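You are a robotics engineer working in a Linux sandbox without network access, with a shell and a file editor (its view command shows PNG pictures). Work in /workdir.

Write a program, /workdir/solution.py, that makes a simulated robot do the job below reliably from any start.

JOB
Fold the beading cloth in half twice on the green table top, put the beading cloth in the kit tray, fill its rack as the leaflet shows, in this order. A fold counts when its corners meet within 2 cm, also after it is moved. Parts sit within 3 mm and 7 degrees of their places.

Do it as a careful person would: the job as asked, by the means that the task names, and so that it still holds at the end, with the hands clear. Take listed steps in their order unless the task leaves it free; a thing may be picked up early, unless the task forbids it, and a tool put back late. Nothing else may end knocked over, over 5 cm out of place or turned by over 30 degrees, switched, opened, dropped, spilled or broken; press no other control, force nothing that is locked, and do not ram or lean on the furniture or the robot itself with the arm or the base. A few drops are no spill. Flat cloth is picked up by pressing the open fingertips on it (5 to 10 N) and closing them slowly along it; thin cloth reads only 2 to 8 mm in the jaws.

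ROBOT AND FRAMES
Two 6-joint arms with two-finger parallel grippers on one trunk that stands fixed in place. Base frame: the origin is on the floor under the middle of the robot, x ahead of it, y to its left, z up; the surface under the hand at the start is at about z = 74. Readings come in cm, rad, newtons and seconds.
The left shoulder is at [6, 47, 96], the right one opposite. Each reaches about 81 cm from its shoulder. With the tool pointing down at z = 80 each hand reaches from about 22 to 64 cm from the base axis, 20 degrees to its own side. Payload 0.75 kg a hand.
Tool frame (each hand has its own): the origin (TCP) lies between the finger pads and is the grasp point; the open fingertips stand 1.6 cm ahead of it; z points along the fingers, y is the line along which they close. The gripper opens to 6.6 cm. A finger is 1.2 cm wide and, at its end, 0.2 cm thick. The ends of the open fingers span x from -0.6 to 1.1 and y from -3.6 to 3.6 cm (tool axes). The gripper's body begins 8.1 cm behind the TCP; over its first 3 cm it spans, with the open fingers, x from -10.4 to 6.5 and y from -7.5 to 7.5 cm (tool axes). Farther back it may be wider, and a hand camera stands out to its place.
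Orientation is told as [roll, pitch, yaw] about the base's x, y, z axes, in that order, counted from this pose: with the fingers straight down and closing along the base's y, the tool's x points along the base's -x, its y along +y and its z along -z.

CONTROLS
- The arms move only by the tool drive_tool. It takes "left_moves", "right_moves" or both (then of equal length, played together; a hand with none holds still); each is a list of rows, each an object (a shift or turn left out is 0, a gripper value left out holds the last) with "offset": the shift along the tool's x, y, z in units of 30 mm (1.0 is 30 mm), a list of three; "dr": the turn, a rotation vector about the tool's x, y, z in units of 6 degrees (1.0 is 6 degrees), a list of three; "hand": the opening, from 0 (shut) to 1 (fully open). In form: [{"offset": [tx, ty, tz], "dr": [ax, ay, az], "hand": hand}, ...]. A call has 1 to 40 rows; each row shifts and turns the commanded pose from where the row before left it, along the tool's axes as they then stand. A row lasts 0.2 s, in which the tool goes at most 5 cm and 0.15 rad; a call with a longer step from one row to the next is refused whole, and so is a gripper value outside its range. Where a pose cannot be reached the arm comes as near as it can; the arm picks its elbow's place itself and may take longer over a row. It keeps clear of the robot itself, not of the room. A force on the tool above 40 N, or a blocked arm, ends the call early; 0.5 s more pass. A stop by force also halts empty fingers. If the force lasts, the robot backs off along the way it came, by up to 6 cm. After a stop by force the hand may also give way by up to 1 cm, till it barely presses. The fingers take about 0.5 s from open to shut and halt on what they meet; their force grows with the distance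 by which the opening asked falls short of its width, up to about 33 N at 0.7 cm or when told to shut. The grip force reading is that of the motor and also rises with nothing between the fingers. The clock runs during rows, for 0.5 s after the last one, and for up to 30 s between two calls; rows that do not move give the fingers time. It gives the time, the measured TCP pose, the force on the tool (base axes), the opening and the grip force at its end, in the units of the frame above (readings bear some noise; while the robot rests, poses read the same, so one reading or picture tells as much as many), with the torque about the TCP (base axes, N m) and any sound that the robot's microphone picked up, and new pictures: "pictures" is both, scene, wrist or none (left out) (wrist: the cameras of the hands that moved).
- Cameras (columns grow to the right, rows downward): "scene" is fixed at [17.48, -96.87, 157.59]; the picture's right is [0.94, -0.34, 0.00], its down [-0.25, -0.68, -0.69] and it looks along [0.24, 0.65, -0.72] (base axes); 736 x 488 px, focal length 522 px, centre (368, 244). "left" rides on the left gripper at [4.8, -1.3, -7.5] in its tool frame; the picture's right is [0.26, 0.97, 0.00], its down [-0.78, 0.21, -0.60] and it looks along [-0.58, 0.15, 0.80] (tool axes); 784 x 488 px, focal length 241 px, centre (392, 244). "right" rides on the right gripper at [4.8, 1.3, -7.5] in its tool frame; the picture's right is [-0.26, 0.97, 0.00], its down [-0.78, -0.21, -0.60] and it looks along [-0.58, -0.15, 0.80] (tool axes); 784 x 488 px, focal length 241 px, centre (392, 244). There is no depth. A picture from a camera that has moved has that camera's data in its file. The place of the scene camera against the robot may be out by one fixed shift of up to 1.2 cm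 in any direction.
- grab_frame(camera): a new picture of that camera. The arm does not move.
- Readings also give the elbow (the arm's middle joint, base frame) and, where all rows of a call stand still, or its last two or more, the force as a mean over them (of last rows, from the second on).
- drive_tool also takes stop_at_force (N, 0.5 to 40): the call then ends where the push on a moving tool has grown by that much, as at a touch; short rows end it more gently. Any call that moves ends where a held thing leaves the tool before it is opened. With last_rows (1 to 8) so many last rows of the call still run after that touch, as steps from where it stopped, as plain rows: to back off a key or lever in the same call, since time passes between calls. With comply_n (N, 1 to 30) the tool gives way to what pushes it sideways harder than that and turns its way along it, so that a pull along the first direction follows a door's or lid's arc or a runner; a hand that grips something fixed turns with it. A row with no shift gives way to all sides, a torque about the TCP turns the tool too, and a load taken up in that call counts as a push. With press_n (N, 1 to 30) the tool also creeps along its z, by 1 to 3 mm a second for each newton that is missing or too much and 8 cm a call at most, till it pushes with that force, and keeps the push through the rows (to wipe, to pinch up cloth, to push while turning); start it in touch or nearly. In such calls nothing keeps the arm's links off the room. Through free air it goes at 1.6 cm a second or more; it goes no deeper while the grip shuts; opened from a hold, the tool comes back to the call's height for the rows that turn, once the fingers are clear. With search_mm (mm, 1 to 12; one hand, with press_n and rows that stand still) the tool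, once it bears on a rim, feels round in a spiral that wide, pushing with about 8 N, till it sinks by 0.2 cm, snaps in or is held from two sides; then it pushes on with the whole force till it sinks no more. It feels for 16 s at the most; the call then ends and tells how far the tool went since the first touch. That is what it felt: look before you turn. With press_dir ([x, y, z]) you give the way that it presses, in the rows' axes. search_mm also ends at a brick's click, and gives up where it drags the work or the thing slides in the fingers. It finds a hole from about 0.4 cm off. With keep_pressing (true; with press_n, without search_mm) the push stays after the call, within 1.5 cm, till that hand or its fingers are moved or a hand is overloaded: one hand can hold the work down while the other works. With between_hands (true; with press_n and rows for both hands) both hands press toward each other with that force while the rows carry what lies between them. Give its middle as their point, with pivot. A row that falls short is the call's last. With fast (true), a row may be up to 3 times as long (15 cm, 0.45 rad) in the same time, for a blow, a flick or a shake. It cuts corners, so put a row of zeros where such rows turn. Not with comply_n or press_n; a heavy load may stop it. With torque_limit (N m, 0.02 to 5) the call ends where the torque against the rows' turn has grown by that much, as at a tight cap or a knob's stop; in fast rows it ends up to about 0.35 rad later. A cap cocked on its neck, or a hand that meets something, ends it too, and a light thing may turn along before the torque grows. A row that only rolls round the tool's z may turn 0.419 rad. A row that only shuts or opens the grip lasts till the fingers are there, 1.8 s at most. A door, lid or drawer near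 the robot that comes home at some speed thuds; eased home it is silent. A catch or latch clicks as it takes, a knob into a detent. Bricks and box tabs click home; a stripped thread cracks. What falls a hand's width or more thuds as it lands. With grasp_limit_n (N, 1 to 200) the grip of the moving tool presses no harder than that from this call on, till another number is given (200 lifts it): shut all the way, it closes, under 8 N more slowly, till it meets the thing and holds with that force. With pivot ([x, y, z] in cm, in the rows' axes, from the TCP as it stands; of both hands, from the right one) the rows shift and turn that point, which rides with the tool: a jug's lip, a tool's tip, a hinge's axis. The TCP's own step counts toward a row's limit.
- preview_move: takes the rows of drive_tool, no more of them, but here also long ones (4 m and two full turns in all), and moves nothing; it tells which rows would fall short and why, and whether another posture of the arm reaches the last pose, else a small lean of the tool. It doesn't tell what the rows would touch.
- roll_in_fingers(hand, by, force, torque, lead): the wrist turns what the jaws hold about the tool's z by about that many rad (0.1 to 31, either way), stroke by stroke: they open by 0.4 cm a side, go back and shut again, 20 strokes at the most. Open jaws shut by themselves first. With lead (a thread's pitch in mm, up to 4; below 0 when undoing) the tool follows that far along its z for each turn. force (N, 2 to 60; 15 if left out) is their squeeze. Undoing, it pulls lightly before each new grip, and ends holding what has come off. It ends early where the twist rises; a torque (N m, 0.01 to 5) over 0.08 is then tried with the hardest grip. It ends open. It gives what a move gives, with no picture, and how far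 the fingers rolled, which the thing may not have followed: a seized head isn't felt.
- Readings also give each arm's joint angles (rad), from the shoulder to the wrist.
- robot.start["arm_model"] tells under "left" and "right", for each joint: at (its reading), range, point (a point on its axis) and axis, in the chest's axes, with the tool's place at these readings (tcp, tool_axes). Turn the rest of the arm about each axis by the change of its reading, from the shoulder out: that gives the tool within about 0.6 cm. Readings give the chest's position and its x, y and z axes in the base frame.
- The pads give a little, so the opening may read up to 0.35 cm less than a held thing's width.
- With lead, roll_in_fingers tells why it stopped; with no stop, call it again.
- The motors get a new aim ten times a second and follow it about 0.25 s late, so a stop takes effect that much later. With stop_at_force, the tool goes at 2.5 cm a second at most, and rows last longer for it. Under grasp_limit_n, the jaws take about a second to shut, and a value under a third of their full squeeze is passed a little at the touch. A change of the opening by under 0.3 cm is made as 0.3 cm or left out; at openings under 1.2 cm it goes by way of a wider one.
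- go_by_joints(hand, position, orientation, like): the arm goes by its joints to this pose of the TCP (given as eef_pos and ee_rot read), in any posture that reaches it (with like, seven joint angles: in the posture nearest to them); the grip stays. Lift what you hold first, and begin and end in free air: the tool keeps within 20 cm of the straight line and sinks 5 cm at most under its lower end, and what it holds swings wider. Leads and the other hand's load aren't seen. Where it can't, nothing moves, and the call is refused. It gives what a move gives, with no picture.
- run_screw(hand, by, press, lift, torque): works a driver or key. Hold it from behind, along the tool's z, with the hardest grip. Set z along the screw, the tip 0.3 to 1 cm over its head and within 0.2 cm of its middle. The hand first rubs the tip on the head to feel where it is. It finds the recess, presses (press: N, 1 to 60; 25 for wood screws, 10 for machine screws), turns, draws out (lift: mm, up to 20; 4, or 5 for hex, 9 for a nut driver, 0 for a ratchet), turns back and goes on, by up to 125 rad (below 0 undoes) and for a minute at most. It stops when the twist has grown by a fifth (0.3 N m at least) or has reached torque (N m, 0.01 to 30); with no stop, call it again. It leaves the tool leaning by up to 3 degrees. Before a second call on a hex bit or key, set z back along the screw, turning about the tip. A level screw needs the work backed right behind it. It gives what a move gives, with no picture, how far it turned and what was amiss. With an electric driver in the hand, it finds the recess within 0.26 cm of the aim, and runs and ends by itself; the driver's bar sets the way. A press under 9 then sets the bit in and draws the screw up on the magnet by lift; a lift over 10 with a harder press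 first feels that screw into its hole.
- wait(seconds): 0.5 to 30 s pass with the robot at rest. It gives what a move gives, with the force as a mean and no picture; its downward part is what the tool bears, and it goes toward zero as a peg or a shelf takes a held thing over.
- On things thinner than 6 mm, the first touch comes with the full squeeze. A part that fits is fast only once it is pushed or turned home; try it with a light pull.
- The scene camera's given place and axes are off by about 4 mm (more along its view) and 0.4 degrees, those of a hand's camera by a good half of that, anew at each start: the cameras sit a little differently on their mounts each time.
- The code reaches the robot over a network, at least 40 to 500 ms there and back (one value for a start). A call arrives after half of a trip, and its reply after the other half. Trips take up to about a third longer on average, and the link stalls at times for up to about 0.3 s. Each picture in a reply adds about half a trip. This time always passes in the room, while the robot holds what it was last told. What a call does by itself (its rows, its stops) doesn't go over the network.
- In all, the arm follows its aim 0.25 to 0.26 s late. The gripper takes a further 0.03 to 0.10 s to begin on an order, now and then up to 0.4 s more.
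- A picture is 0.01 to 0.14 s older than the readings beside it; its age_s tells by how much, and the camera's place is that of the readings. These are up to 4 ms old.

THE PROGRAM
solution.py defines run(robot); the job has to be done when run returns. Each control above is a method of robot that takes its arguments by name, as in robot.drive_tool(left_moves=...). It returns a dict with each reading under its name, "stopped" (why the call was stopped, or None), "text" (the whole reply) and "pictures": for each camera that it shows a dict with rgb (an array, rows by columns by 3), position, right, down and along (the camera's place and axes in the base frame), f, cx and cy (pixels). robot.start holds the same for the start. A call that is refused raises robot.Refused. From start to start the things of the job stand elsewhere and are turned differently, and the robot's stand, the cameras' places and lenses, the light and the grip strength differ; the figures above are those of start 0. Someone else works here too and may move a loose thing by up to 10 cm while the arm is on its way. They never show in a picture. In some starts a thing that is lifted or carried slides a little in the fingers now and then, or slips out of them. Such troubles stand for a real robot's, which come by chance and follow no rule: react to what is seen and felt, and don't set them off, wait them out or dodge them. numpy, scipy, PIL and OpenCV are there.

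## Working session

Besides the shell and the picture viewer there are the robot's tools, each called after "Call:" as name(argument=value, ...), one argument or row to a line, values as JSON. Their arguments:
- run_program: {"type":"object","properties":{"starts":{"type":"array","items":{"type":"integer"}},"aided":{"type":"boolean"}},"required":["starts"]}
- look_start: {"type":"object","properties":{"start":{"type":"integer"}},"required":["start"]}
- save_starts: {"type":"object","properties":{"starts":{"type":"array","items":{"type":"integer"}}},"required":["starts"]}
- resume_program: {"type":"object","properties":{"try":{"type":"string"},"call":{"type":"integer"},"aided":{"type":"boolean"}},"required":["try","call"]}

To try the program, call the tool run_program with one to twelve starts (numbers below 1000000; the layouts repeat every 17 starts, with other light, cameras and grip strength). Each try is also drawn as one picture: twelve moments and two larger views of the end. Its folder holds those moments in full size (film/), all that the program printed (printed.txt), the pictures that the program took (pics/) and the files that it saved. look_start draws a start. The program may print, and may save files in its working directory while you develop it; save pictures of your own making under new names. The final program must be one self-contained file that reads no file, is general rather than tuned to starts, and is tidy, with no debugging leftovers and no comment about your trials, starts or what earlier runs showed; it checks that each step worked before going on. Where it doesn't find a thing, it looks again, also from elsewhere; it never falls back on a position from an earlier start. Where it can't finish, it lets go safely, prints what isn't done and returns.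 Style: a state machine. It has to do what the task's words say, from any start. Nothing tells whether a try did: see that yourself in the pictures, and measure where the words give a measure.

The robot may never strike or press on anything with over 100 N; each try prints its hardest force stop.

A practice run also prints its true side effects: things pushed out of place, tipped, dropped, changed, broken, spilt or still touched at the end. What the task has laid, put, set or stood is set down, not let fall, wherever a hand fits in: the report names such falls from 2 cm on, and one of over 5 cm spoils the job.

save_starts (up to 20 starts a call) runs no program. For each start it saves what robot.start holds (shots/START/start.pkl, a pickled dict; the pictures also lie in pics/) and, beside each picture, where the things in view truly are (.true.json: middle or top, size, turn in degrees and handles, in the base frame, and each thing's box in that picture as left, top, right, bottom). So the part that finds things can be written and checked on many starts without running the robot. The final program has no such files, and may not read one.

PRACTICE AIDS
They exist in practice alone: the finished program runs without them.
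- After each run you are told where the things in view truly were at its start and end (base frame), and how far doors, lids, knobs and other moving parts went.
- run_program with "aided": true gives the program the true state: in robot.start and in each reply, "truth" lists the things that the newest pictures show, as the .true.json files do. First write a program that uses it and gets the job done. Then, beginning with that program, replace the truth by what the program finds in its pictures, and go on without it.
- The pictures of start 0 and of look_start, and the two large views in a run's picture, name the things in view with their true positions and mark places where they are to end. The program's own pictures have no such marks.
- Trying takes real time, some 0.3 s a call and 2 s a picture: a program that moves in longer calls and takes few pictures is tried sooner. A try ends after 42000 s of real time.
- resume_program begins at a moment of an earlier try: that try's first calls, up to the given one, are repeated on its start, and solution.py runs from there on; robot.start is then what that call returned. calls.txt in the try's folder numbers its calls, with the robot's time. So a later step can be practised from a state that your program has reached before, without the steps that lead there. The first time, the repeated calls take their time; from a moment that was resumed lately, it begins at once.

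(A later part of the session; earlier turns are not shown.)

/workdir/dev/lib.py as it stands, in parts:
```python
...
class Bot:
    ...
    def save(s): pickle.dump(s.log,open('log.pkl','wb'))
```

View /workdir/runs/054_start9220/film.png

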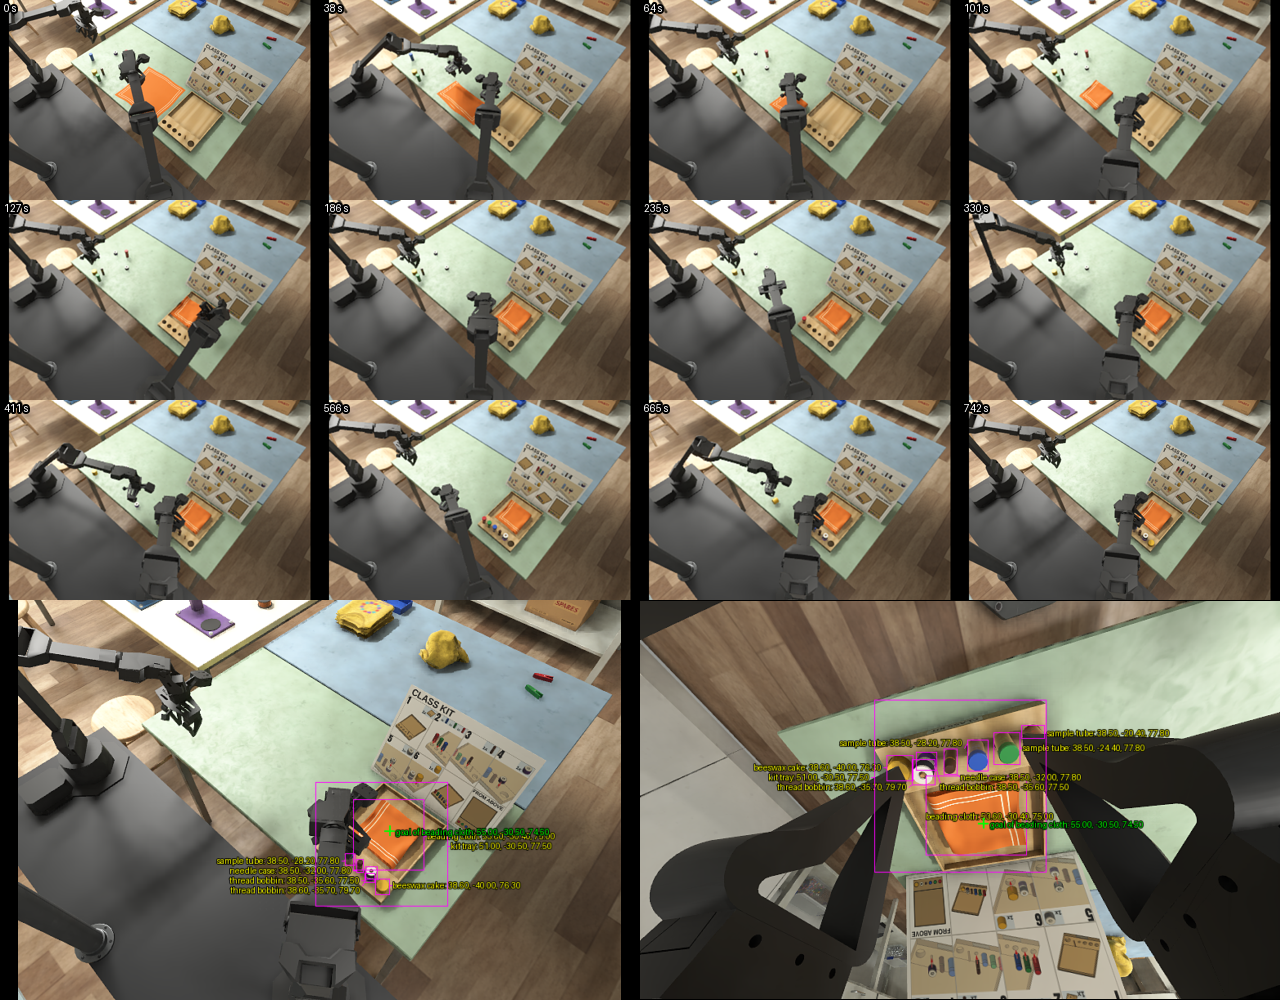

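```bash
cd /workdir && python3 - <<'E'
from PIL import Image, ImageDraw
import glob
M=Image.new('RGB',(4*400,3*340))
for k,s in enumerate(range(9209,9221)):
    f=sorted(glob.glob(f'runs/054_start{s}/pics/*_right.png'))[-1]
    im=Image.open(f).convert('RGB').crop((200,20,600,360))
    d=ImageDraw.Draw(im); d.rectangle((0,0,40,12),fill=(0,0,0)); d.text((2,0),str(s),fill=(255,255,0))
    M.paste(im,((k%4)*400,(k//4)*340))
M.save('v/ends054.png')
E
sed -n 1,400p runs/054_start9220/calls.txt | awk '{print $1,$2,$3,$4}' | cut -c1-60 | sed -n '55,130p' | tr '\n' ';' | cut -c1-3000
```

```text
55 148.5 s drive_tool;56 150.3 s drive_tool;57 152.5 s drive_tool;58 152.8 s preview_move;59 158.0 s drive_tool;60 159.8 s drive_tool;61 161.9 s drive_tool;62 163.3 s drive_tool;63 165.3 s drive_tool;64 166.8 s preview_move;65 170.7 s drive_tool;66 174.6 s drive_tool;67 176.5 s drive_tool;68 178.2 s drive_tool;69 181.6 s drive_tool;70 184.0 s drive_tool;71 186.1 s drive_tool;72 188.2 s drive_tool;73 192.4 s drive_tool;74 194.3 s drive_tool;75 195.8 s drive_tool;76 197.2 s drive_tool;77 199.2 s drive_tool;78 199.9 s preview_move;79 204.1 s drive_tool;80 208.2 s drive_tool;81 210.0 s drive_tool;82 211.8 s drive_tool;83 212.1 s preview_move;84 216.7 s drive_tool;85 218.5 s drive_tool;86 220.8 s drive_tool;87 222.6 s drive_tool;88 224.1 s drive_tool;89 226.1 s drive_tool;90 227.4 s preview_move;91 231.2 s drive_tool;92 235.1 s drive_tool;93 237.1 s drive_tool;94 239.0 s drive_tool;95 240.7 s drive_tool;96 244.5 s drive_tool;97 246.9 s drive_tool;98 248.9 s drive_tool;99 253.1 s drive_tool;100 254.7 s drive_tool;101 256.1 s drive_tool;102 258.1 s drive_tool;103 258.9 s preview_move;104 263.2 s drive_tool;105 266.3 s drive_tool;106 268.1 s drive_tool;107 269.8 s drive_tool;108 270.1 s preview_move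;109 276.0 s drive_tool;110 277.6 s drive_tool;111 279.9 s drive_tool;112 281.3 s drive_tool;113 283.4 s drive_tool;114 284.5 s preview_move;115 288.3 s drive_tool;116 292.1 s drive_tool;117 294.0 s drive_tool;118 296.2 s drive_tool;119 300.2 s drive_tool;120 302.6 s drive_tool;121 304.6 s drive_tool;122 306.6 s drive_tool;123 308.6 s drive_tool;124 312.9 s drive_tool;125 314.8 s drive_tool;126 316.4 s drive_tool;127 318.6 s drive_tool;128 320.4 s drive_tool;129 321.1 s preview_move;130 325.4 s drive_tool;
```

View /workdir/v/ends054.png

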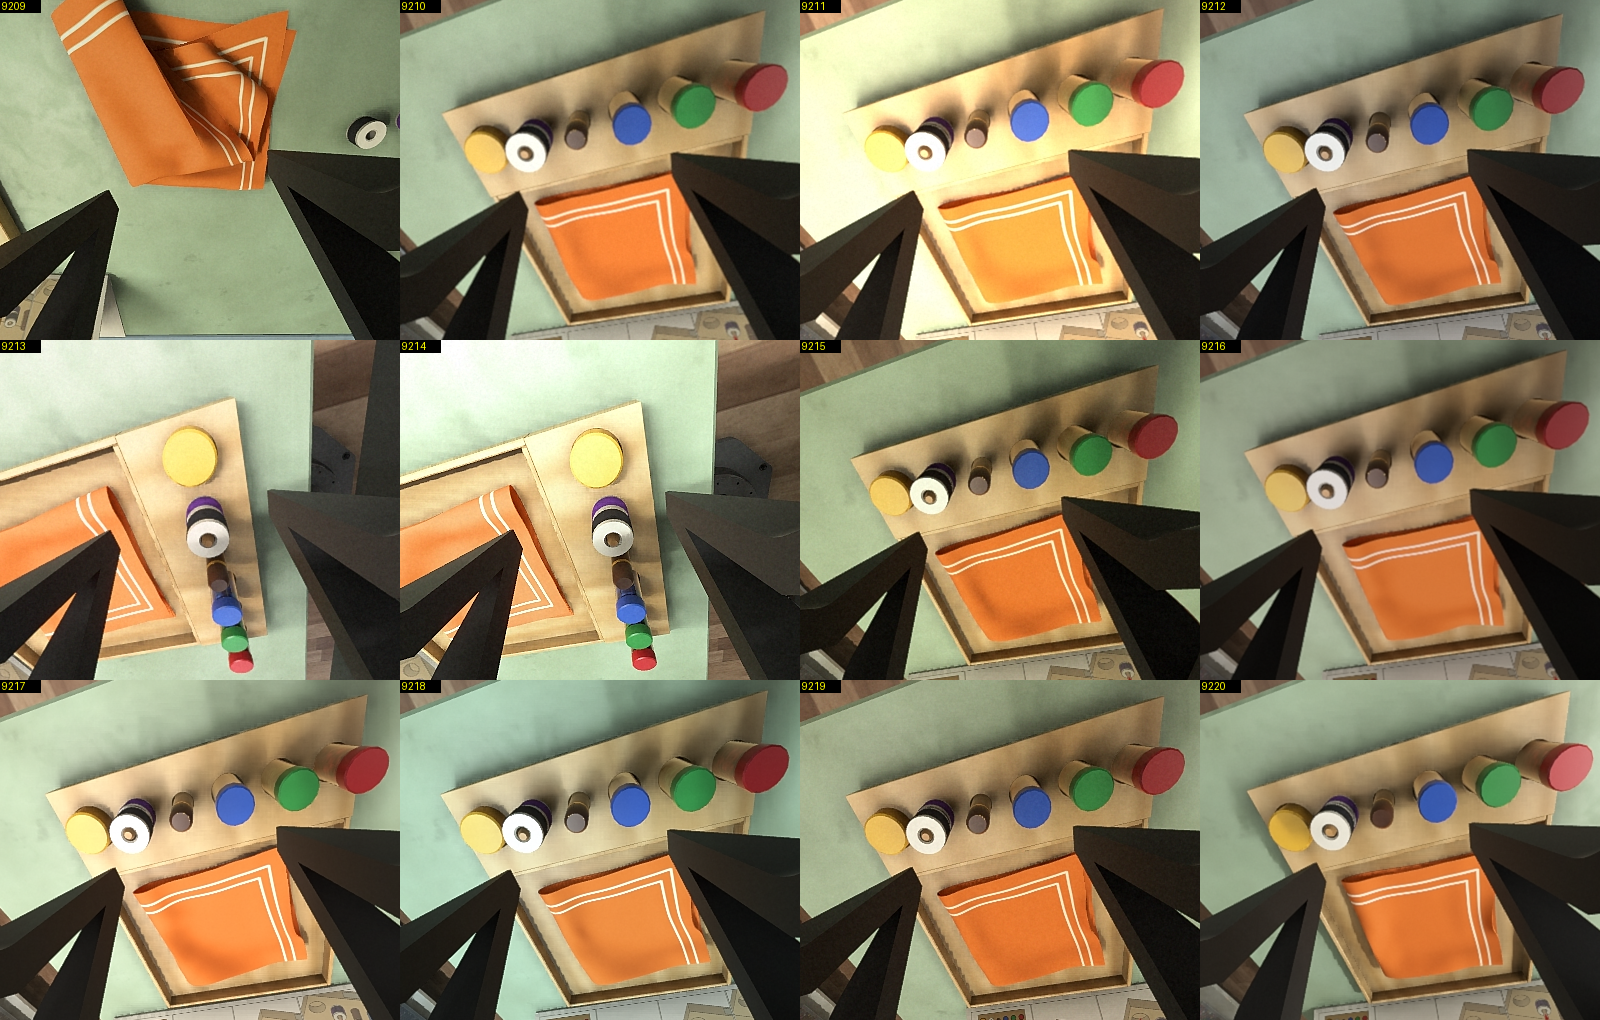

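```bash
cd /workdir && cat t71.py; cat e29.py; cat cs.py; grep -n "" runs/057_start9301/printed.txt | cut -c1-170 | sed -n 1,70p
```

```text
import re,glob,numpy as np
rows=[]
for d in sorted(glob.glob('runs/0[345]*_start*')):
    if int(d[5:8])<31: continue
    try: L=open(d+'/log.txt').read().split('\n')
    except: continue
    for i in [i for i,l in enumerate(L) if l.startswith('STATE SECOND_FOLD')]:
        try:
            j=next(k for k in range(i+1,len(L)) if L[k].startswith('STATE'))
            mv=[l for l in L[i:j] if l.startswith('  [')]
            k=next(k for k,l in enumerate(mv) if 'comply_n' in l)
            O=lambda l: re.search(r' r \[.*?\] (\S+) F(\S+) T(\S+) o(\S+) g(\S+)',l).groups()
            P=lambda l: np.array(re.search(r' r \[(.*?)\]',l).group(1).split(),float)
            post=[l for l in L[j:] if l.startswith('look2 TRUE')]
            c=np.array(eval(re.search(r'\[\[.*\]\]',post[0]).group(0)))[:,:2]
            pre=np.array(eval(re.search(r'\[\[.*\]\]',[l for l in L[:i] if l.startswith('look1 TRUE')][-1]).group(0)))
            sp=np.linalg.norm(c[:,None]-c,axis=2).max()
            a,b,e=O(mv[k]),O(mv[k+1]),O(mv[k+2])
            rows.append((float(b[3]),d[5:8],d.split('start')[1],int(d.split('start')[1])%17,'lean',a[0],b[0],'o',b[3],e[3],'g',b[4],'z %.2f %.2f'%(P(mv[k])[2],P(mv[k+1])[2]),'dy %.2f'%(P(mv[k+1])-P(mv[k]))[1],'inB %.2f inC %.2f'%(P(mv[k])[1]-pre[1,1],P(mv[k])[1]-pre[2,1]),'spread %.1f'%sp))
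        except Exception as ex: pass
rows.sort(reverse=True)
print(len(rows))
for r in rows[:22]: print(*r[1:])
print('...')
for r in rows[-6:]: print(*r[1:])
print(np.unique([round(r[0],1) for r in rows],return_counts=True))
# cloth only; the first nip is always undone
_n=[0]
def _test(self):
    _n[0]+=1
    return _n[0]==1
Folder.test=_test
Job.next_part=lambda self: State.FINISH
import sys,re,glob,numpy as np
for d in sorted(sum([glob.glob(f'runs/{r}_start*') for r in sys.argv[1:]],[])):
    out=[];st='';res={}
    for l in open(d+'/log.txt'):
        if l.startswith('STATE') and 'INSPECT' not in l: st=l.split()[1][:4]
        m=re.match(r'look(\d) TRUE (\[\[.*\]\])',l)
        if m:
            c=np.array(eval(m.group(2)))[:,:2]; D=np.linalg.norm(c[:,None]-c,axis=2)
            if m.group(1)=='1': out.append('%s %.1f/%.1f'%(st,*np.sort(D[np.triu_indices(4,1)])[:2]))
            if m.group(1)=='2': out.append('%s %.1f'%(st,D.max())+(' (%.1f,%.1f)'%tuple(c[[1,2]].mean(0)-c[3]) if st=='SECO' else ''))
    s=int(d.split('start')[1]); print(d[5:8],s,s%17,*out)
1:Stopping: the step 'second fold' keeps failing.
2:Not done: fold the cloth twice with its corners together, put the cloth in the tray, put the red tube in the rack, put the green tube in the rack, put the blue tube in 
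```

```bash
cd /workdir && cat src/d_rig.py
```

```text
# ------------------------------------------------------------------- motion

class Rig:
    """Both arms, moved in true poses, and their calibrated cameras."""

    def __init__(self, robot):
        self.robot, self.reply, self.world = robot, robot.start, World()
        self.green = dict.fromkeys(SIDES)  # the table's colour in each hand's camera
        self.aim = {side: self.reading(side) for side in SIDES}  # the commanded poses, as read
        self.held = dict.fromkeys(SIDES)  # the part in each hand, in the tool frame
        self.calls = 0  #DBG
        self.truth = robot.start.get("truth")  #DBG

    def reading(self, side):
        R = Rotation.from_euler("xyz", self.reply[side + "_ee_rot"]).as_matrix() @ POINTING_DOWN
        return np.array(self.reply[side + "_eef_pos"]), R

    def pose(self, side):
        return self.world.true_pose(side, *self.reading(side))

    def tip(self, side):
        p, R = self.pose(side)
        return p + R[:, 2] * TIP

    def opening(self, side):
        return self.reply[side + "_opening"]

    def row_axes(self, side, direction):
        """A true direction in the axes of the hand's rows."""
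        p, R = self.pose(side)
        (a, Q), (b, _) = (self.world.read_pose(side, q, R) for q in (p, p + direction))
        return Q.T @ (b - a)

    def catch_up(self, *sides):
        """Count further moves from where the hands have got to, so that their sag is made up for."""
        for side in sides:
            self.aim[side] = self.reading(side)

    def drive(self, rows, **options):
        """Play each side's rows; returns why the arms stopped early, or None."""
        count = max(len(r) for r in rows.values())
        for first in range(0, count, 40):
            chunk = {side: (r + [{}] * (count - len(r)))[first:first + 40] for side, r in rows.items()}
            extras = {key: value for key, value in options.items() if key != "pictures" or first + 40 >= count}
            self.reply = self.robot.drive_tool(**{side + "_moves": r for side, r in chunk.items()}, **extras)
            stopped = self.reply["stopped"]
            for side, played in chunk.items():
                p, R = self.aim[side]
                for row in played:
                    p, R = p + R @ row.get("offset", (0, 0, 0)) * 3, R @ turn(np.radians(row.get("dr", (0, 0, 0))) * 6)
                q, Q = self.reading(side)
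                behind = max(norm(p - q), 15 * norm(turn_between(Q, R)))
                self.aim[side] = (q, Q) if stopped or "press_n" in options or behind > 2.5 else (p, R)
                if behind > 4.0 and "press_n" not in options:
                    stopped = stopped or f"the {side} arm fell short"
                    dbg("SHORT", side, p - q, np.degrees(turn_between(Q, R)), self.reply[side + "_joint angles"], self.reply["text"][:300].replace("\n", " "))  #DBG
            [dbg("REACH", count, l[:200]) for l in self.reply["text"].split("\n") if "out of reach" in l or "short" in l]  #DBG
            self.calls += 1  #DBG
            self.truth = self.reply.get("truth") or self.truth  #DBG
            dbg(f"  [{self.calls}] t{self.reply['t']} w{time.time() - T0:.0f} n{count}", *[f"{s[0]} {self.pose(s)[0]} {np.degrees(self.pose(s)[1][2, 1]):.2f} F{self.reply[s + '_wrist_force'][2]} T{(self.pose(s)[1].T @ self.reply[s + '_torque'])[0]:.2f} o{self.opening(s)} g{self.reply[s + '_gripper_force']}" for s in rows], *options.keys(), self.reply["stopped"] or "")  #DBG
            for side, part in self.held.items():
                if part and self.opening(side) < part.radius:
                    self.held[side] = None
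                    raise Interrupted(f"the {part.name} has slipped out")
            if stopped:
                break
        return stopped

    def rows(self, ways, step=3.5, jaw=None, swing=0.14):
        """Rows that take the hands together through their lists of true poses.

        A pose may have the jaws' opening as a third item; jaw sets it at once.
        """
        rows = {side: [] for side in ways}
        now = {side: self.aim[side] for side in ways}
        width = {side: self.opening(side) for side in ways}
        for stage in zip(*ways.values()):
            goals = {side: self.world.read_pose(side, *pose[:2]) for side, pose in zip(ways, stage)}
            legs = {side: (p - now[side][0], now[side][1].T @ turn_between(now[side][1], R)) for side, (p, R) in goals.items()}
            count = int(max(np.ceil(max(norm(d) / step, norm(w) / min(swing, 0.05 * step), 1)) for d, w in legs.values()))
            for (side, (d, w)), pose in zip(legs.items(), stage):
                for i in range(count):
                    R = now[side][1] @ turn(w * i / count)
                    row = {"offset": (R.T @ d / count / 3).tolist(), "dr": (np.degrees(w) / count / 6).tolist()}
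                    if len(pose) > 2:
                        row["hand"] = float(np.clip(np.interp(i + 1, [0, count], [width[side], pose[2]]) / JAW, 0, 1))
                    elif jaw is not None:
                        row["hand"] = float(np.clip(jaw / JAW, 0, 1))
                    rows[side].append(row)
                width[side] = pose[2] if len(pose) > 2 else width[side]
            now = goals
        return rows

    def move(self, ways, step=3.5, jaw=None, rest=0, **options):
        stopped = self.drive({side: r + [{}] * rest for side, r in self.rows(ways, step, jaw).items()}, **options)
        if stopped:
            raise Interrupted(stopped)

    def can_move(self, ways):
        """Whether the arms could follow these ways; nothing moves."""
        rows = self.rows(ways, step=9.0, swing=0.35)
        try:
            text = self.robot.preview_move(**{side + "_moves": r for side, r in rows.items()})["text"]
        except self.robot.Refused:
            dbg("PREVIEW refused")  #DBG
            return False
        dbg("PREVIEW", text[:230].replace("\n", " "))  #DBG
        return "fall short" not in text

    def untangle(self, side):
        """Park an arm by its joints if its wrist has flipped over or is near a stop."""
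        *_, roll, bend, twist = self.reply[side + "_joint angles"]
        if abs(roll) > 1.9 or bend < 0.3 or abs(twist) > 2.95:
            p, R = self.world.read_pose(side, *PARKED[side])
            angles = Rotation.from_matrix(R @ POINTING_DOWN).as_euler("xyz")
            self.reply = self.robot.go_by_joints(hand=side, position=p.tolist(), orientation=angles.tolist(), like=USUAL_POSTURE)
            self.catch_up(side)
            self.calls += 1; dbg("UNTANGLED", side, self.pose(side)[0], self.reply[side + "_joint angles"], self.reply["text"][:200].replace("\n", " "))  #DBG

    def jaws(self, side, width, **options):
        return self.drive({side: [{"hand": float(np.clip(width / JAW, 0, 1))}] * 2}, **options)

    def press(self, rows, force, **options):
        """Play each side's rows, or so many still ones, while the hands press straight down."""
        down = np.mean([self.row_axes(side, -UP) for side in rows], axis=0)
        rows = {side: [{}] * r if isinstance(r, int) else r for side, r in rows.items()}
        return self.drive(rows, press_n=force, press_dir=unit(down).tolist(), **options)

    @staticmethod
    def backed_off(side, p, R, rise):
        """A pose a little above this one, from which every joint comes down the same way."""
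        axes, places = arm_joints(side, p, R)
        J = np.vstack([np.cross(axes, p - places).T, axes.T])
        back = np.linalg.lstsq(J, np.r_[UP * rise, 0, 0, 0], rcond=1e-3)[0]
        back[[1, 2, 4]] = np.where(back[[1, 2, 4]] < 0, -1, 1) * np.maximum(abs(back[[1, 2, 4]]), 0.018)
        back[[0, 3, 5]] = 0.014, -0.025, 0.03
        d, w = np.split(J @ back, 2)
        return p + d, turn(w) @ R

    def settle(self, goals, within=0.15, tries=4, rise=1.0, **options):
        """Bring the hands exactly to their true poses; returns whether they are there.

        Each try comes down the same way, so friction holds the joints back
        alike and even a very small correction is followed.
        """
        for _ in range(tries):
            backs = {side: self.backed_off(side, p, R, rise) for side, (p, R) in goals.items()}
            ways = {side: [backs[side], backs[side], goal, goal, goal] for side, goal in goals.items()}
            self.move(ways, step=2.5, **options)
            self.catch_up(*goals)
            dbg("     settle", {s[0]: (p - self.pose(s)[0], np.degrees(turn_between(self.pose(s)[1], R))) for s, (p, R) in goals.items()})  #DBG
            goals = {side: (p, R) for side, (p, R) in goals.items()
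                     if max(norm(p - self.pose(side)[0]), 20 * norm(turn_between(self.pose(side)[1], R))) > within}
            if not goals:
                return True
        return False

    def view(self, side, refit=True, learn=True):
        """The hand's picture in the last reply, with the held part and the hand's pose fitted to it."""
        if side not in self.reply["pictures"]:
            raise Interrupted("no picture came")
        view = View(self.reply["pictures"][side], self.green[side] if self.world.table_found else None)
        self.green[side] = view.green
        view.centre, view.axes = self.world.mount[side]
        for sign in (1, -1):
            for hull in FINGER_HULLS:
                outline = np.round(view.pixel(place_finger(hull, self.opening(side), sign))).astype(np.int32)
                cv2.fillConvexPoly(view.blind, cv2.convexHull(outline), 1)
        view.blind = cv2.dilate(view.blind, np.ones((5, 5), np.uint8))
        fingers = np.packbits(view.blind)  #DBG
        if self.held[side]:
            view.slid = not self.held[side].trace(view) > (0.85 if refit else 0.45) * self.held[side].score > 0
            dbg("     held?", "%.2f of %.2f" % (self.held[side].trace(view), self.held[side].score))  #DBG
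            if view.slid and refit:
                self.held[side] = in_the_jaws(self.held[side], view)
            self.held[side].cover(view, 0.08)
        view.tool = self.pose(side)
        view.centre, view.axes = self.world.camera(side, *view.tool)
        if self.world.table_found:
            blind = view.blind.copy()
            for part in self.world.on_rack():
                part.cover(view, 0.25)
            self.world.locate(side, view, *self.reading(side), learn)
            view.blind = blind
            dbg("     view", side, getattr(view, "fit", [0] * 3)[:3], view.rack_fit, "%.2f" % view.tray_share, view.surprise[:3], np.degrees(view.surprise[3:6]), view.surprise[9:])  #DBG
        pickle.dump(dict(side=side, pic=self.reply["pictures"][side], centre=view.centre, axes=view.axes, tool=view.tool, blind=fingers, opening=self.opening(side), reading=self.reading(side), truth=self.truth, world=self.world.__dict__, held=self.held[side] and self.held[side].__dict__, fit=getattr(view, "fit", None)), open(f"v{self.calls:03d}_{side}.pkl", "wb"))  #DBG
        return view

    def look(self, ways, **options):
        """Move, come to rest and return each moved hand's view."""
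        self.move(ways, pictures="wrist", **{"rest": 2, **options})
        return {side: self.view(side) for side in ways}
```

```bash
cd /workdir && python3 cs.py 057; for s in 9301 9303 9209 9307 9310 9313; do echo == $s; awk '/STATE SECOND_FOLD/{f=1} f' runs/057_start$s/log.txt | grep -E "look1 TRUE|press_n" | sed -E 's/ w[0-9]+//; s/press_dir//; s/press_n//' | cut -c1-150 | head -16; done; cat src/e_cloth.py
```

```text
057 9209 12 FIRS 0.9/1.0 SECO 0.8/0.9 SECO 0.8/0.8 SECO 0.6/0.8 SECO 0.6/0.8 SECO 0.6/0.7 SECO 1.4 (-0.8,-0.5) STOW 2.0
057 9226 12 FIRS 0.9/0.9 SECO 1.0/1.0 SECO 0.9/0.9 SECO 0.7/0.8 SECO 1.7 (-0.7,0.9) STOW 1.4
057 9301 2 FIRS 0.9/1.1 SECO 1.0/1.1 SECO 0.9/1.1 SECO 0.6/1.1 SECO 0.6/1.0 SECO 0.6/1.0 SECO 0.6/0.9
057 9302 3 FIRS 0.9/0.9 SECO 0.8/0.8 SECO 0.6/0.8 SECO 0.5/0.7 SECO 0.5/0.7 SECO 0.4/0.6 SECO 0.3/0.6
057 9303 4 FIRS 0.8/0.9 SECO 0.7/0.8 SECO 0.6/0.7 SECO 0.7/0.7 SECO 0.7/0.7 SECO 0.7/0.8 SECO 1.6 (-0.4,1.3) MAKE 1.6 STOW 0.9
057 9305 6 FIRS 0.9/0.9 SECO 0.9/0.9 SECO 0.7/0.9 SECO 0.7/0.8 SECO 1.1 (0.2,0.1) MAKE 1.1 STOW 1.2
057 9307 8 FIRS 0.7/0.8 SECO 0.7/0.8 SECO 0.6/0.7 SECO 0.6/0.7 SECO 0.5/0.6 SECO 0.5/0.6 SECO 0.5/0.8
057 9309 10 FIRS 0.9/1.0 SECO 0.9/0.9 SECO 0.7/0.9 SECO 0.7/0.9 SECO 2.7 (0.8,2.0) MAKE 2.7 STOW 1.9
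057 9310 11 FIRS 0.9/1.0 SECO 0.7/1.0 SECO 0.7/0.8 SECO 0.6/0.9 SECO 0.5/0.9 SECO 0.6/0.8 SECO 0.6/0.9
057 9312 13 FIRS 0.9/0.9 SECO 0.8/0.9 SECO 0.8/0.9 SECO 1.4 (0.0,1.1) MAKE 1.5 STOW 0.8
057 9313 14 FIRS 0.9/0.9 SECO 0.8/0.8 SECO 0.8/0.8 SECO 0.7/0.9 SECO 0.7/0.8 SECO 0.7/0.8 SECO 0.7/0.8
057 9315 16 FIRS 0.9/1.0 SECO 1.0/1.1 SECO 1.0/1.1 SECO 0.9/1.0 SECO 1.0/1.1 SECO 1.0/1.0 SECO 0.9/1.1
== 9301
  [18] t42.9 n4 r [ 38.38 -14.93  75.87] 2.35 F17.8 T0.56 o4.86 g0.7   
  [19] t44.6 n6 r [ 38.38 -14.94  75.86] 2.16 F14.4 T0.03 o4.84 g0.6   comply_n 
  [20] t48.6 n17 r [ 38.97 -12.88  75.95] 2.17 F14.4 T-0.04 o0.29 g27.9   
  [21] t52.0 n14 r [ 38.58 -13.58  75.96] 3.32 F8.9 T0.24 o5.52 g0.0   
look1 TRUE [[28.1, 16.3, 74.2], [29.3, -16.1, 74.2], [30.0, -16.8, 74.1], [28.9, 15.5, 74.1]] 75.4 0.52
  [29] t65.4 n4 r [ 38.47 -14.21  75.88] 2.39 F20.2 T0.64 o4.89 g1.4   
  [30] t67.2 n6 r [ 38.46 -14.22  75.88] 2.17 F14.9 T0.20 o4.88 g1.1   comply_n 
  [31] t71.2 n17 r [ 39.06 -12.41  75.95] 2.30 F13.0 T-0.13 o1.06 g26.3   
  [32] t73.0 n6 r [ 39.14 -12.24  75.93] 2.19 F13.5 T0.01 o1.06 g25.7   
  [33] t76.4 n14 r [ 38.77 -12.75  75.95] 3.27 F7.9 T0.27 o5.49 g0.1   
look1 TRUE [[28.0, 16.1, 74.2], [29.8, -16.3, 74.2], [30.5, -16.9, 74.1], [28.7, 15.3, 74.1]] 75.4 0.53
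  [40] t88.4 n4 r [ 39.03 -13.84  75.94] 2.41 F17.7 T0.59 o4.86 g1.1   
  [41] t90.2 n6 r [ 39.02 -13.84  75.94] 2.19 F14.7 T0.02 o4.84 g0.8   comply_n 
  [42] t94.2 n17 r [ 39.69 -12.15  76.03] 2.02 F14.2 T-0.02 o0.7 g22.9   
  [43] t96.0 n6 r [ 39.69 -12.13  76.03] 2.02 F14.6 T0.03 o0.7 g23.5   
  [44] t99.4 n14 r [ 39.38 -12.71  76.03] 2.88 F9.5 T0.34 o5.47 g0.2   
== 9303
  [20] t48.4 n4 r [ 38.   -18.28  75.82] 2.87 F17.8 T0.60 o4.87 g1.2   
  [21] t50.3 n6 r [ 38.   -18.28  75.8 ] 2.31 F15.5 T0.09 o4.84 g0.2   comply_n 
  [22] t54.3 n17 r [ 38.65 -16.45  75.85] 2.59 F13.6 T-0.14 o0.28 g28.6   
  [23] t57.8 n14 r [ 38.31 -16.88  75.92] 4.02 F9.4 T0.25 o5.42 g0.0   
look1 TRUE [[28.7, 13.3, 74.2], [28.9, -19.1, 74.2], [29.2, -19.7, 74.1], [28.9, 12.5, 74.1]] 75.6 0.53
  [30] t70.4 n4 r [ 38.4  -17.48  75.89] 2.72 F21.8 T0.71 o4.84 g1.7   
  [31] t72.2 n6 r [ 38.42 -17.46  75.86] 2.16 F16.1 T-0.23 o4.8 g0.1   comply_n 
  [32] t76.3 n17 r [ 38.87 -15.72  75.91] 2.21 F13.2 T-0.17 o1.08 g27.1   
  [33] t78.1 n6 r [ 38.9  -15.56  75.91] 2.21 F13.9 T-0.05 o1.08 g26.9   
  [34] t81.6 n14 r [ 38.61 -16.01  75.97] 3.45 F9.4 T0.26 o5.46 g0.1   
look1 TRUE [[28.6, 13.4, 74.2], [29.0, -18.9, 74.2], [29.2, -19.5, 74.1], [28.8, 12.7, 74.1]] 75.6 0.53
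  [41] t94.2 n4 r [ 38.42 -17.49  75.89] 2.62 F22.6 T0.71 o4.84 g1.7   
  [42] t96.0 n6 r [ 38.43 -17.49  75.88] 2.26 F15.7 T-0.06 o4.8 g1.0   comply_n 
  [43] t100.1 n17 r [ 38.81 -15.63  75.96] 2.11 F12.9 T-0.17 o0.99 g28.2   
  [44] t102.0 n6 r [ 38.83 -15.59  75.93] 2.16 F14.2 T-0.02 o0.99 g27.8   
  [45] t105.4 n14 r [ 38.59 -15.98  75.99] 3.80 F8.6 T0.19 o5.46 g0.1   
== 9209
  [19] t51.6 n4 r [ 38.1  -21.01  75.6 ] 2.56 F19.1 T0.67 o4.84 g0.4   
  [20] t53.7 n6 r [ 38.19 -20.93  75.58] 1.66 F16.9 T-0.26 o4.79 g0.1   comply_n 
  [21] t58.0 n17 r [ 38.62 -19.28  75.67] 1.54 F13.6 T0.05 o0.88 g3.9   
  [22] t60.0 n6 r [ 38.63 -19.26  75.67] 1.38 F13.2 T-0.09 o0.88 g4.4   
  [23] t63.7 n14 r [ 38.48 -19.89  75.67] 2.80 F9.4 T0.34 o5.53 g0.1   
look1 TRUE [[28.9, 9.7, 74.2], [29.3, -22.6, 74.2], [29.7, -23.3, 74.1], [29.3, 8.9, 74.1]] 75.4 0.54
  [30] t78.4 n4 r [ 38.24 -20.61  75.61] 2.52 F19.0 T0.67 o4.79 g0.9   
  [31] t80.5 n6 r [ 38.26 -20.61  75.59] 2.06 F18.0 T-0.07 o4.79 g0.8   comply_n 
  [32] t84.9 n17 r [ 38.76 -18.95  75.67] 1.56 F14.7 T0.01 o0.27 g32.5   
  [33] t88.5 n14 r [ 38.58 -19.56  75.64] 2.80 F8.8 T0.33 o5.47 g0.1   
look1 TRUE [[28.7, 9.9, 74.3], [29.3, -22.4, 74.3], [29.8, -23.0, 74.1], [29.1, 9.2, 74.1]] 75.5 0.53
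  [40] t103.4 n4 r [ 38.23 -20.08  75.63] 2.25 F18.6 T0.47 o4.81 g0.2   
  [41] t105.5 n6 r [ 38.23 -20.08  75.62] 2.08 F16.6 T0.03 o4.79 g0.2   comply_n 
  [42] t109.8 n17 r [ 38.84 -18.28  75.69] 1.94 F13.7 T0.08 o0.97 g31.7   
  [43] t112.0 n6 r [ 38.86 -18.24  75.68] 1.90 F14.3 T0.06 o0.97 g31.8   
  [44] t115.7 n14 r [ 38.62 -18.66  75.73] 3.21 F10.4 T0.32 o5.51 g0.0   
== 9307
  [20] t47.7 n4 r [ 38.36 -19.14  75.73] 2.76 F17.0 T0.56 o4.79 g1.1   
  [21] t49.5 n6 r [ 38.37 -19.15  75.71] 2.35 F15.6 T-0.01 o4.79 g1.1   comply_n 
  [22] t53.5 n17 r [ 38.99 -17.36  75.78] 2.10 F14.6 T-0.04 o0.27 g32.4   
  [23] t56.9 n14 r [ 38.72 -17.83  75.81] 3.45 F9.2 T0.29 o5.43 g0.1   
look1 TRUE [[28.6, 12.3, 74.3], [29.1, -20.1, 74.2], [29.6, -20.6, 74.1], [28.9, 11.6, 74.1]] 75.6 0.53
  [31] t70.9 n4 r [ 38.53 -18.53  75.74] 2.71 F21.1 T0.76 o4.83 g1.5   
  [32] t72.7 n6 r [ 38.62 -18.47  75.72] 2.18 F16.1 T0.14 o4.75 g0.0   comply_n 
  [33] t76.7 n17 r [ 39.09 -16.7   75.8 ] 2.06 F14.2 T-0.08 o0.91 g31.9   
  [34] t78.5 n6 r [ 39.08 -16.6   75.81] 2.07 F13.1 T0.01 o0.91 g32.1   
  [35] t82.1 n14 r [ 38.84 -16.94  75.82] 3.46 F10.3 T0.29 o5.43 g0.0   
look1 TRUE [[28.3, 12.3, 74.3], [29.6, -20.0, 74.2], [29.9, -20.5, 74.1], [28.8, 11.8, 74.1]] 75.6 0.52
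  [42] t93.5 n4 r [ 38.88 -17.98  75.75] 2.87 F20.1 T0.72 o4.83 g1.3   
  [43] t95.3 n6 r [ 38.92 -17.94  75.72] 1.82 F14.6 T-0.30 o4.75 g0.1   comply_n 
  [44] t99.3 n17 r [ 39.42 -16.29  75.79] 1.93 F12.7 T-0.08 o0.91 g32.1   
  [45] t101.1 n6 r [ 39.46 -16.23  75.81] 1.93 F13.7 T-0.11 o0.91 g31.9   
  [46] t104.5 n14 r [ 39.25 -16.54  75.81] 3.39 F9.1 T0.34 o5.47 g0.1   
== 9310
  [20] t52.3 n4 r [ 43.03 -18.3   75.9 ] 2.85 F16.6 T0.56 o4.83 g0.9   
  [21] t54.4 n6 r [ 43.03 -18.3   75.87] 2.41 F14.5 T0.10 o4.79 g0.7   comply_n 
  [22] t58.6 n17 r [ 43.62 -16.74  75.94] 2.42 F15.1 T-0.07 o0.28 g22.1   
  [23] t62.2 n14 r [ 43.42 -16.89  75.99] 3.85 F8.4 T0.09 o5.35 g0.0   
look1 TRUE [[32.5, 12.5, 74.2], [34.0, -19.9, 74.2], [34.4, -20.5, 74.1], [32.9, 11.6, 74.1]] 75.6 0.54
  [31] t77.6 n4 r [ 43.09 -18.15  75.86] 2.44 F18.7 T0.57 o4.79 g1.2   
  [32] t79.6 n6 r [ 43.14 -18.14  75.85] 2.04 F12.4 T-0.27 o4.76 g0.3   comply_n 
  [33] t83.9 n17 r [ 43.62 -16.48  75.9 ] 2.47 F13.3 T-0.11 o1.08 g20.1   
  [34] t85.8 n6 r [ 43.63 -16.45  75.9 ] 2.49 F13.1 T-0.13 o1.08 g20.5   
  [35] t89.4 n14 r [ 43.46 -16.65  75.93] 3.37 F9.2 T0.22 o5.39 g0.1   
look1 TRUE [[32.3, 12.4, 74.3], [34.2, -19.8, 74.2], [34.6, -20.4, 74.1], [32.7, 11.7, 74.1]] 75.6 0.53
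  [42] t102.7 n4 r [ 43.37 -18.1   75.93] 2.56 F19.1 T0.54 o4.79 g1.3   
  [43] t104.7 n6 r [ 43.36 -18.11  75.92] 2.44 F13.2 T-0.01 o4.79 g0.8   comply_n 
  [44] t108.9 n17 r [ 43.85 -16.47  75.98] 2.29 F13.2 T-0.11 o0.98 g21.7   
  [45] t110.9 n6 r [ 43.89 -16.39  75.96] 2.33 F14.4 T-0.01 o0.98 g21.3   
  [46] t114.5 n14 r [ 43.79 -16.72  75.99] 3.25 F8.1 T0.17 o5.42 g0.0   
== 9313
  [18] t48.6 n4 r [ 38.12 -15.01  75.77] 2.53 F13.7 T0.45 o4.81 g0.1   
  [19] t50.6 n6 r [ 38.14 -14.98  75.76] 2.02 F13.7 T-0.33 o4.8 g0.2   comply_n 
  [20] t54.8 n17 r [ 38.81 -13.18  75.82] 1.86 F13.6 T-0.08 o0.26 g33.3   
  [21] t58.4 n14 r [ 38.52 -14.02  75.85] 3.01 F8.6 T0.23 o5.46 g0.1   
look1 TRUE [[28.3, 16.2, 74.2], [29.2, -16.2, 74.2], [29.8, -16.8, 74.1], [28.5, 15.4, 74.1]] 75.6 0.53
  [28] t71.3 n4 r [ 38.29 -13.92  75.73] 2.54 F17.5 T0.65 o4.81 g1.3   
  [29] t73.3 n6 r [ 38.28 -13.92  75.7 ] 1.96 F13.6 T0.07 o4.8 g0.4   comply_n 
  [30] t77.5 n17 r [ 38.86 -12.09  75.8 ] 2.08 F13.8 T-0.03 o0.93 g33.1   
  [31] t79.5 n6 r [ 38.9  -11.97  75.76] 2.08 F12.9 T-0.08 o0.93 g33.3   
  [32] t83.0 n14 r [ 38.64 -12.4   75.82] 3.42 F8.2 T0.18 o5.46 g0.1   
look1 TRUE [[28.0, 16.2, 74.2], [29.7, -16.1, 74.2], [30.1, -16.8, 74.1], [28.2, 15.4, 74.1]] 75.6 0.52
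  [40] t98.3 n4 r [ 38.53 -13.56  75.78] 2.73 F19.9 T0.72 o4.83 g1.9   
  [41] t100.3 n6 r [ 38.52 -13.55  75.77] 2.15 F14.6 T0.18 o4.8 g0.6   comply_n 
  [42] t104.5 n17 r [ 39.16 -11.83  75.85] 2.12 F13.6 T-0.10 o1.0 g30.6   
  [43] t106.5 n6 r [ 39.22 -11.7   75.82] 2.11 F12.2 T-0.07 o1.0 g31.5   
  [44] t110.0 n14 r [ 38.93 -12.16  75.87] 3.62 F9.4 T0.30 o5.52 g0.1   

# -------------------------------------------------------------------- cloth

class Cloth:
    """The cloth's outline on a level surface, put together from some pictures.

    Its corners run near left, near right, far right, far left.
    """

    CELL = 0.15

    def __init__(self, views, centre, z=TABLE_Z + 0.1, span=42.0):
        grid = level_grid(centre[:2] - span, centre[:2] + span, self.CELL, z)
        orange, weight = np.zeros((2,) + grid.shape[:2], np.float32)
        for view in views:
            value, seen = view.from_above(view.is_cloth(), grid)
            dark, _ = view.from_above(view.rgb.max(axis=2) < 0.22 * view.level, grid)
            sharpness = seen * (dark < 0.1) * ((view.centre[2] - z) / norm(grid - view.centre) ** 2) ** 4
            orange += value * sharpness
            weight += sharpness
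        mask = cv2.morphologyEx((orange > 0.5 * weight).astype(np.uint8), cv2.MORPH_CLOSE, np.ones((7, 7), np.uint8))
        mask = cv2.morphologyEx(mask, cv2.MORPH_OPEN, np.ones((3, 3), np.uint8))
        outlines = cv2.findContours(mask, cv2.RETR_EXTERNAL, cv2.CHAIN_APPROX_NONE)[0]
        outline = max(outlines, key=cv2.contourArea, default=np.zeros((1, 1, 2), np.int32))
        self.area = cv2.contourArea(outline) * self.CELL ** 2
        j, i = outline[:, 0].T
        self.edge = grid[i, j]
        self.clear = cv2.erode((weight > 0).astype(np.uint8), np.ones((7, 7), np.uint8))[i, j] > 0
        self.mask, self.grid = mask, grid  #DBG
        yaw = wrap(-np.radians(cv2.minAreaRect(outline)[2]), np.pi / 2)
        self.ahead, self.left = toward(yaw), toward(yaw + np.pi / 2)
        found = [self.corner(a * self.ahead, b * self.left) for a, b in ((-1, 1), (-1, -1), (1, -1), (1, 1))]
        self.corners, self.sure = (np.array(column) for column in zip(*found))
        self.centre = self.corners.mean(axis=0)
        self.size = np.array([np.ptp(self.edge @ self.ahead), np.ptp(self.edge @ self.left)])

    @property
    def folds(self):
        """How often the cloth is folded, going by its outline; None where that is unclear."""
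        for folds, sides in enumerate(((1.0, 1.0), (0.5, 1.0), (0.5, 0.5))):
            due = CLOTH_SIDE * np.array(sides)
            if (abs(np.sort(self.size) - due) < 2.0 + 0.08 * due).all() and self.area > 0.78 * due.prod():
                return folds
        return None

    @property
    def neat(self):
        """Whether it is a packet from which no layer juts out."""
        return self.folds == 2 and self.area < 1.07 * (CLOTH_SIDE / 2) ** 2

    def tucked(self, side):
        """How much shorter than it should be the open cloth's left or right edge looks."""
        near = SIDES.index(side)
        return CLOTH_SIDE - norm(self.corners[3 - near] - self.corners[near])

    def ear(self, view):
        """Which corner of a packet lies turned back, so that its border lines run crooked: near, far or None."""
        local = level_grid((0.5, 0.5), (14.0, 14.0), 0.1, 0.0)
        grid = self.corners[0] + local[..., :1] * self.ahead - local[..., 1:2] * self.left
        pale, seen = view.from_above(np.log(view.rgb[..., 2] + 10), grid)
        line = (cv2.morphologyEx(pale, cv2.MORPH_TOPHAT, np.ones((9, 9), np.uint8)) > 0.3) & seen
        for corner, band in (("near", line[:70, 48:].T), ("far", line[45:, 3:125])):
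            rows = np.flatnonzero(band.any(axis=1))
            if len(rows) > 20:
                inmost = band[rows, ::-1].argmax(axis=1)
                astray = abs(inmost - np.polyval(np.polyfit(rows, inmost, 2), rows)) > 4
                if astray.sum() > 3 or rows[-1] - len(rows) > 6:
                    return corner
        return None

    def corner(self, a, b):
        """The corner between the edges that face a and b, and whether both are in plain sight there."""
        tip = self.edge[np.argmax(self.edge @ (a + b))]
        u, v = (self.edge - tip) @ a, (self.edge - tip) @ b
        lines = []
        for across, along in ((u, v), (v, u)):
            near = self.clear & (along < -0.5) & (along > -4.0) & (abs(across) < -0.6 * along)
            if near.sum() < 12:
                return tip, False
            lines.append(np.polyfit(along[near], across[near], 1))
        shift = np.linalg.solve([[1.0, -lines[0][0]], [-lines[1][0], 1.0]], [lines[0][1], lines[1][1]])
        return (tip + shift[0] * a + shift[1] * b, True) if norm(shift) < 0.8 else (tip, False)

    def rim(self, through, direction):
        """Where the line through a point leaves the cloth in this direction."""
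        off = abs((self.edge - through) @ np.cross(UP, direction))
        return through + direction * ((self.edge[off < off.min() + 1.0] - through) @ direction).max()
```

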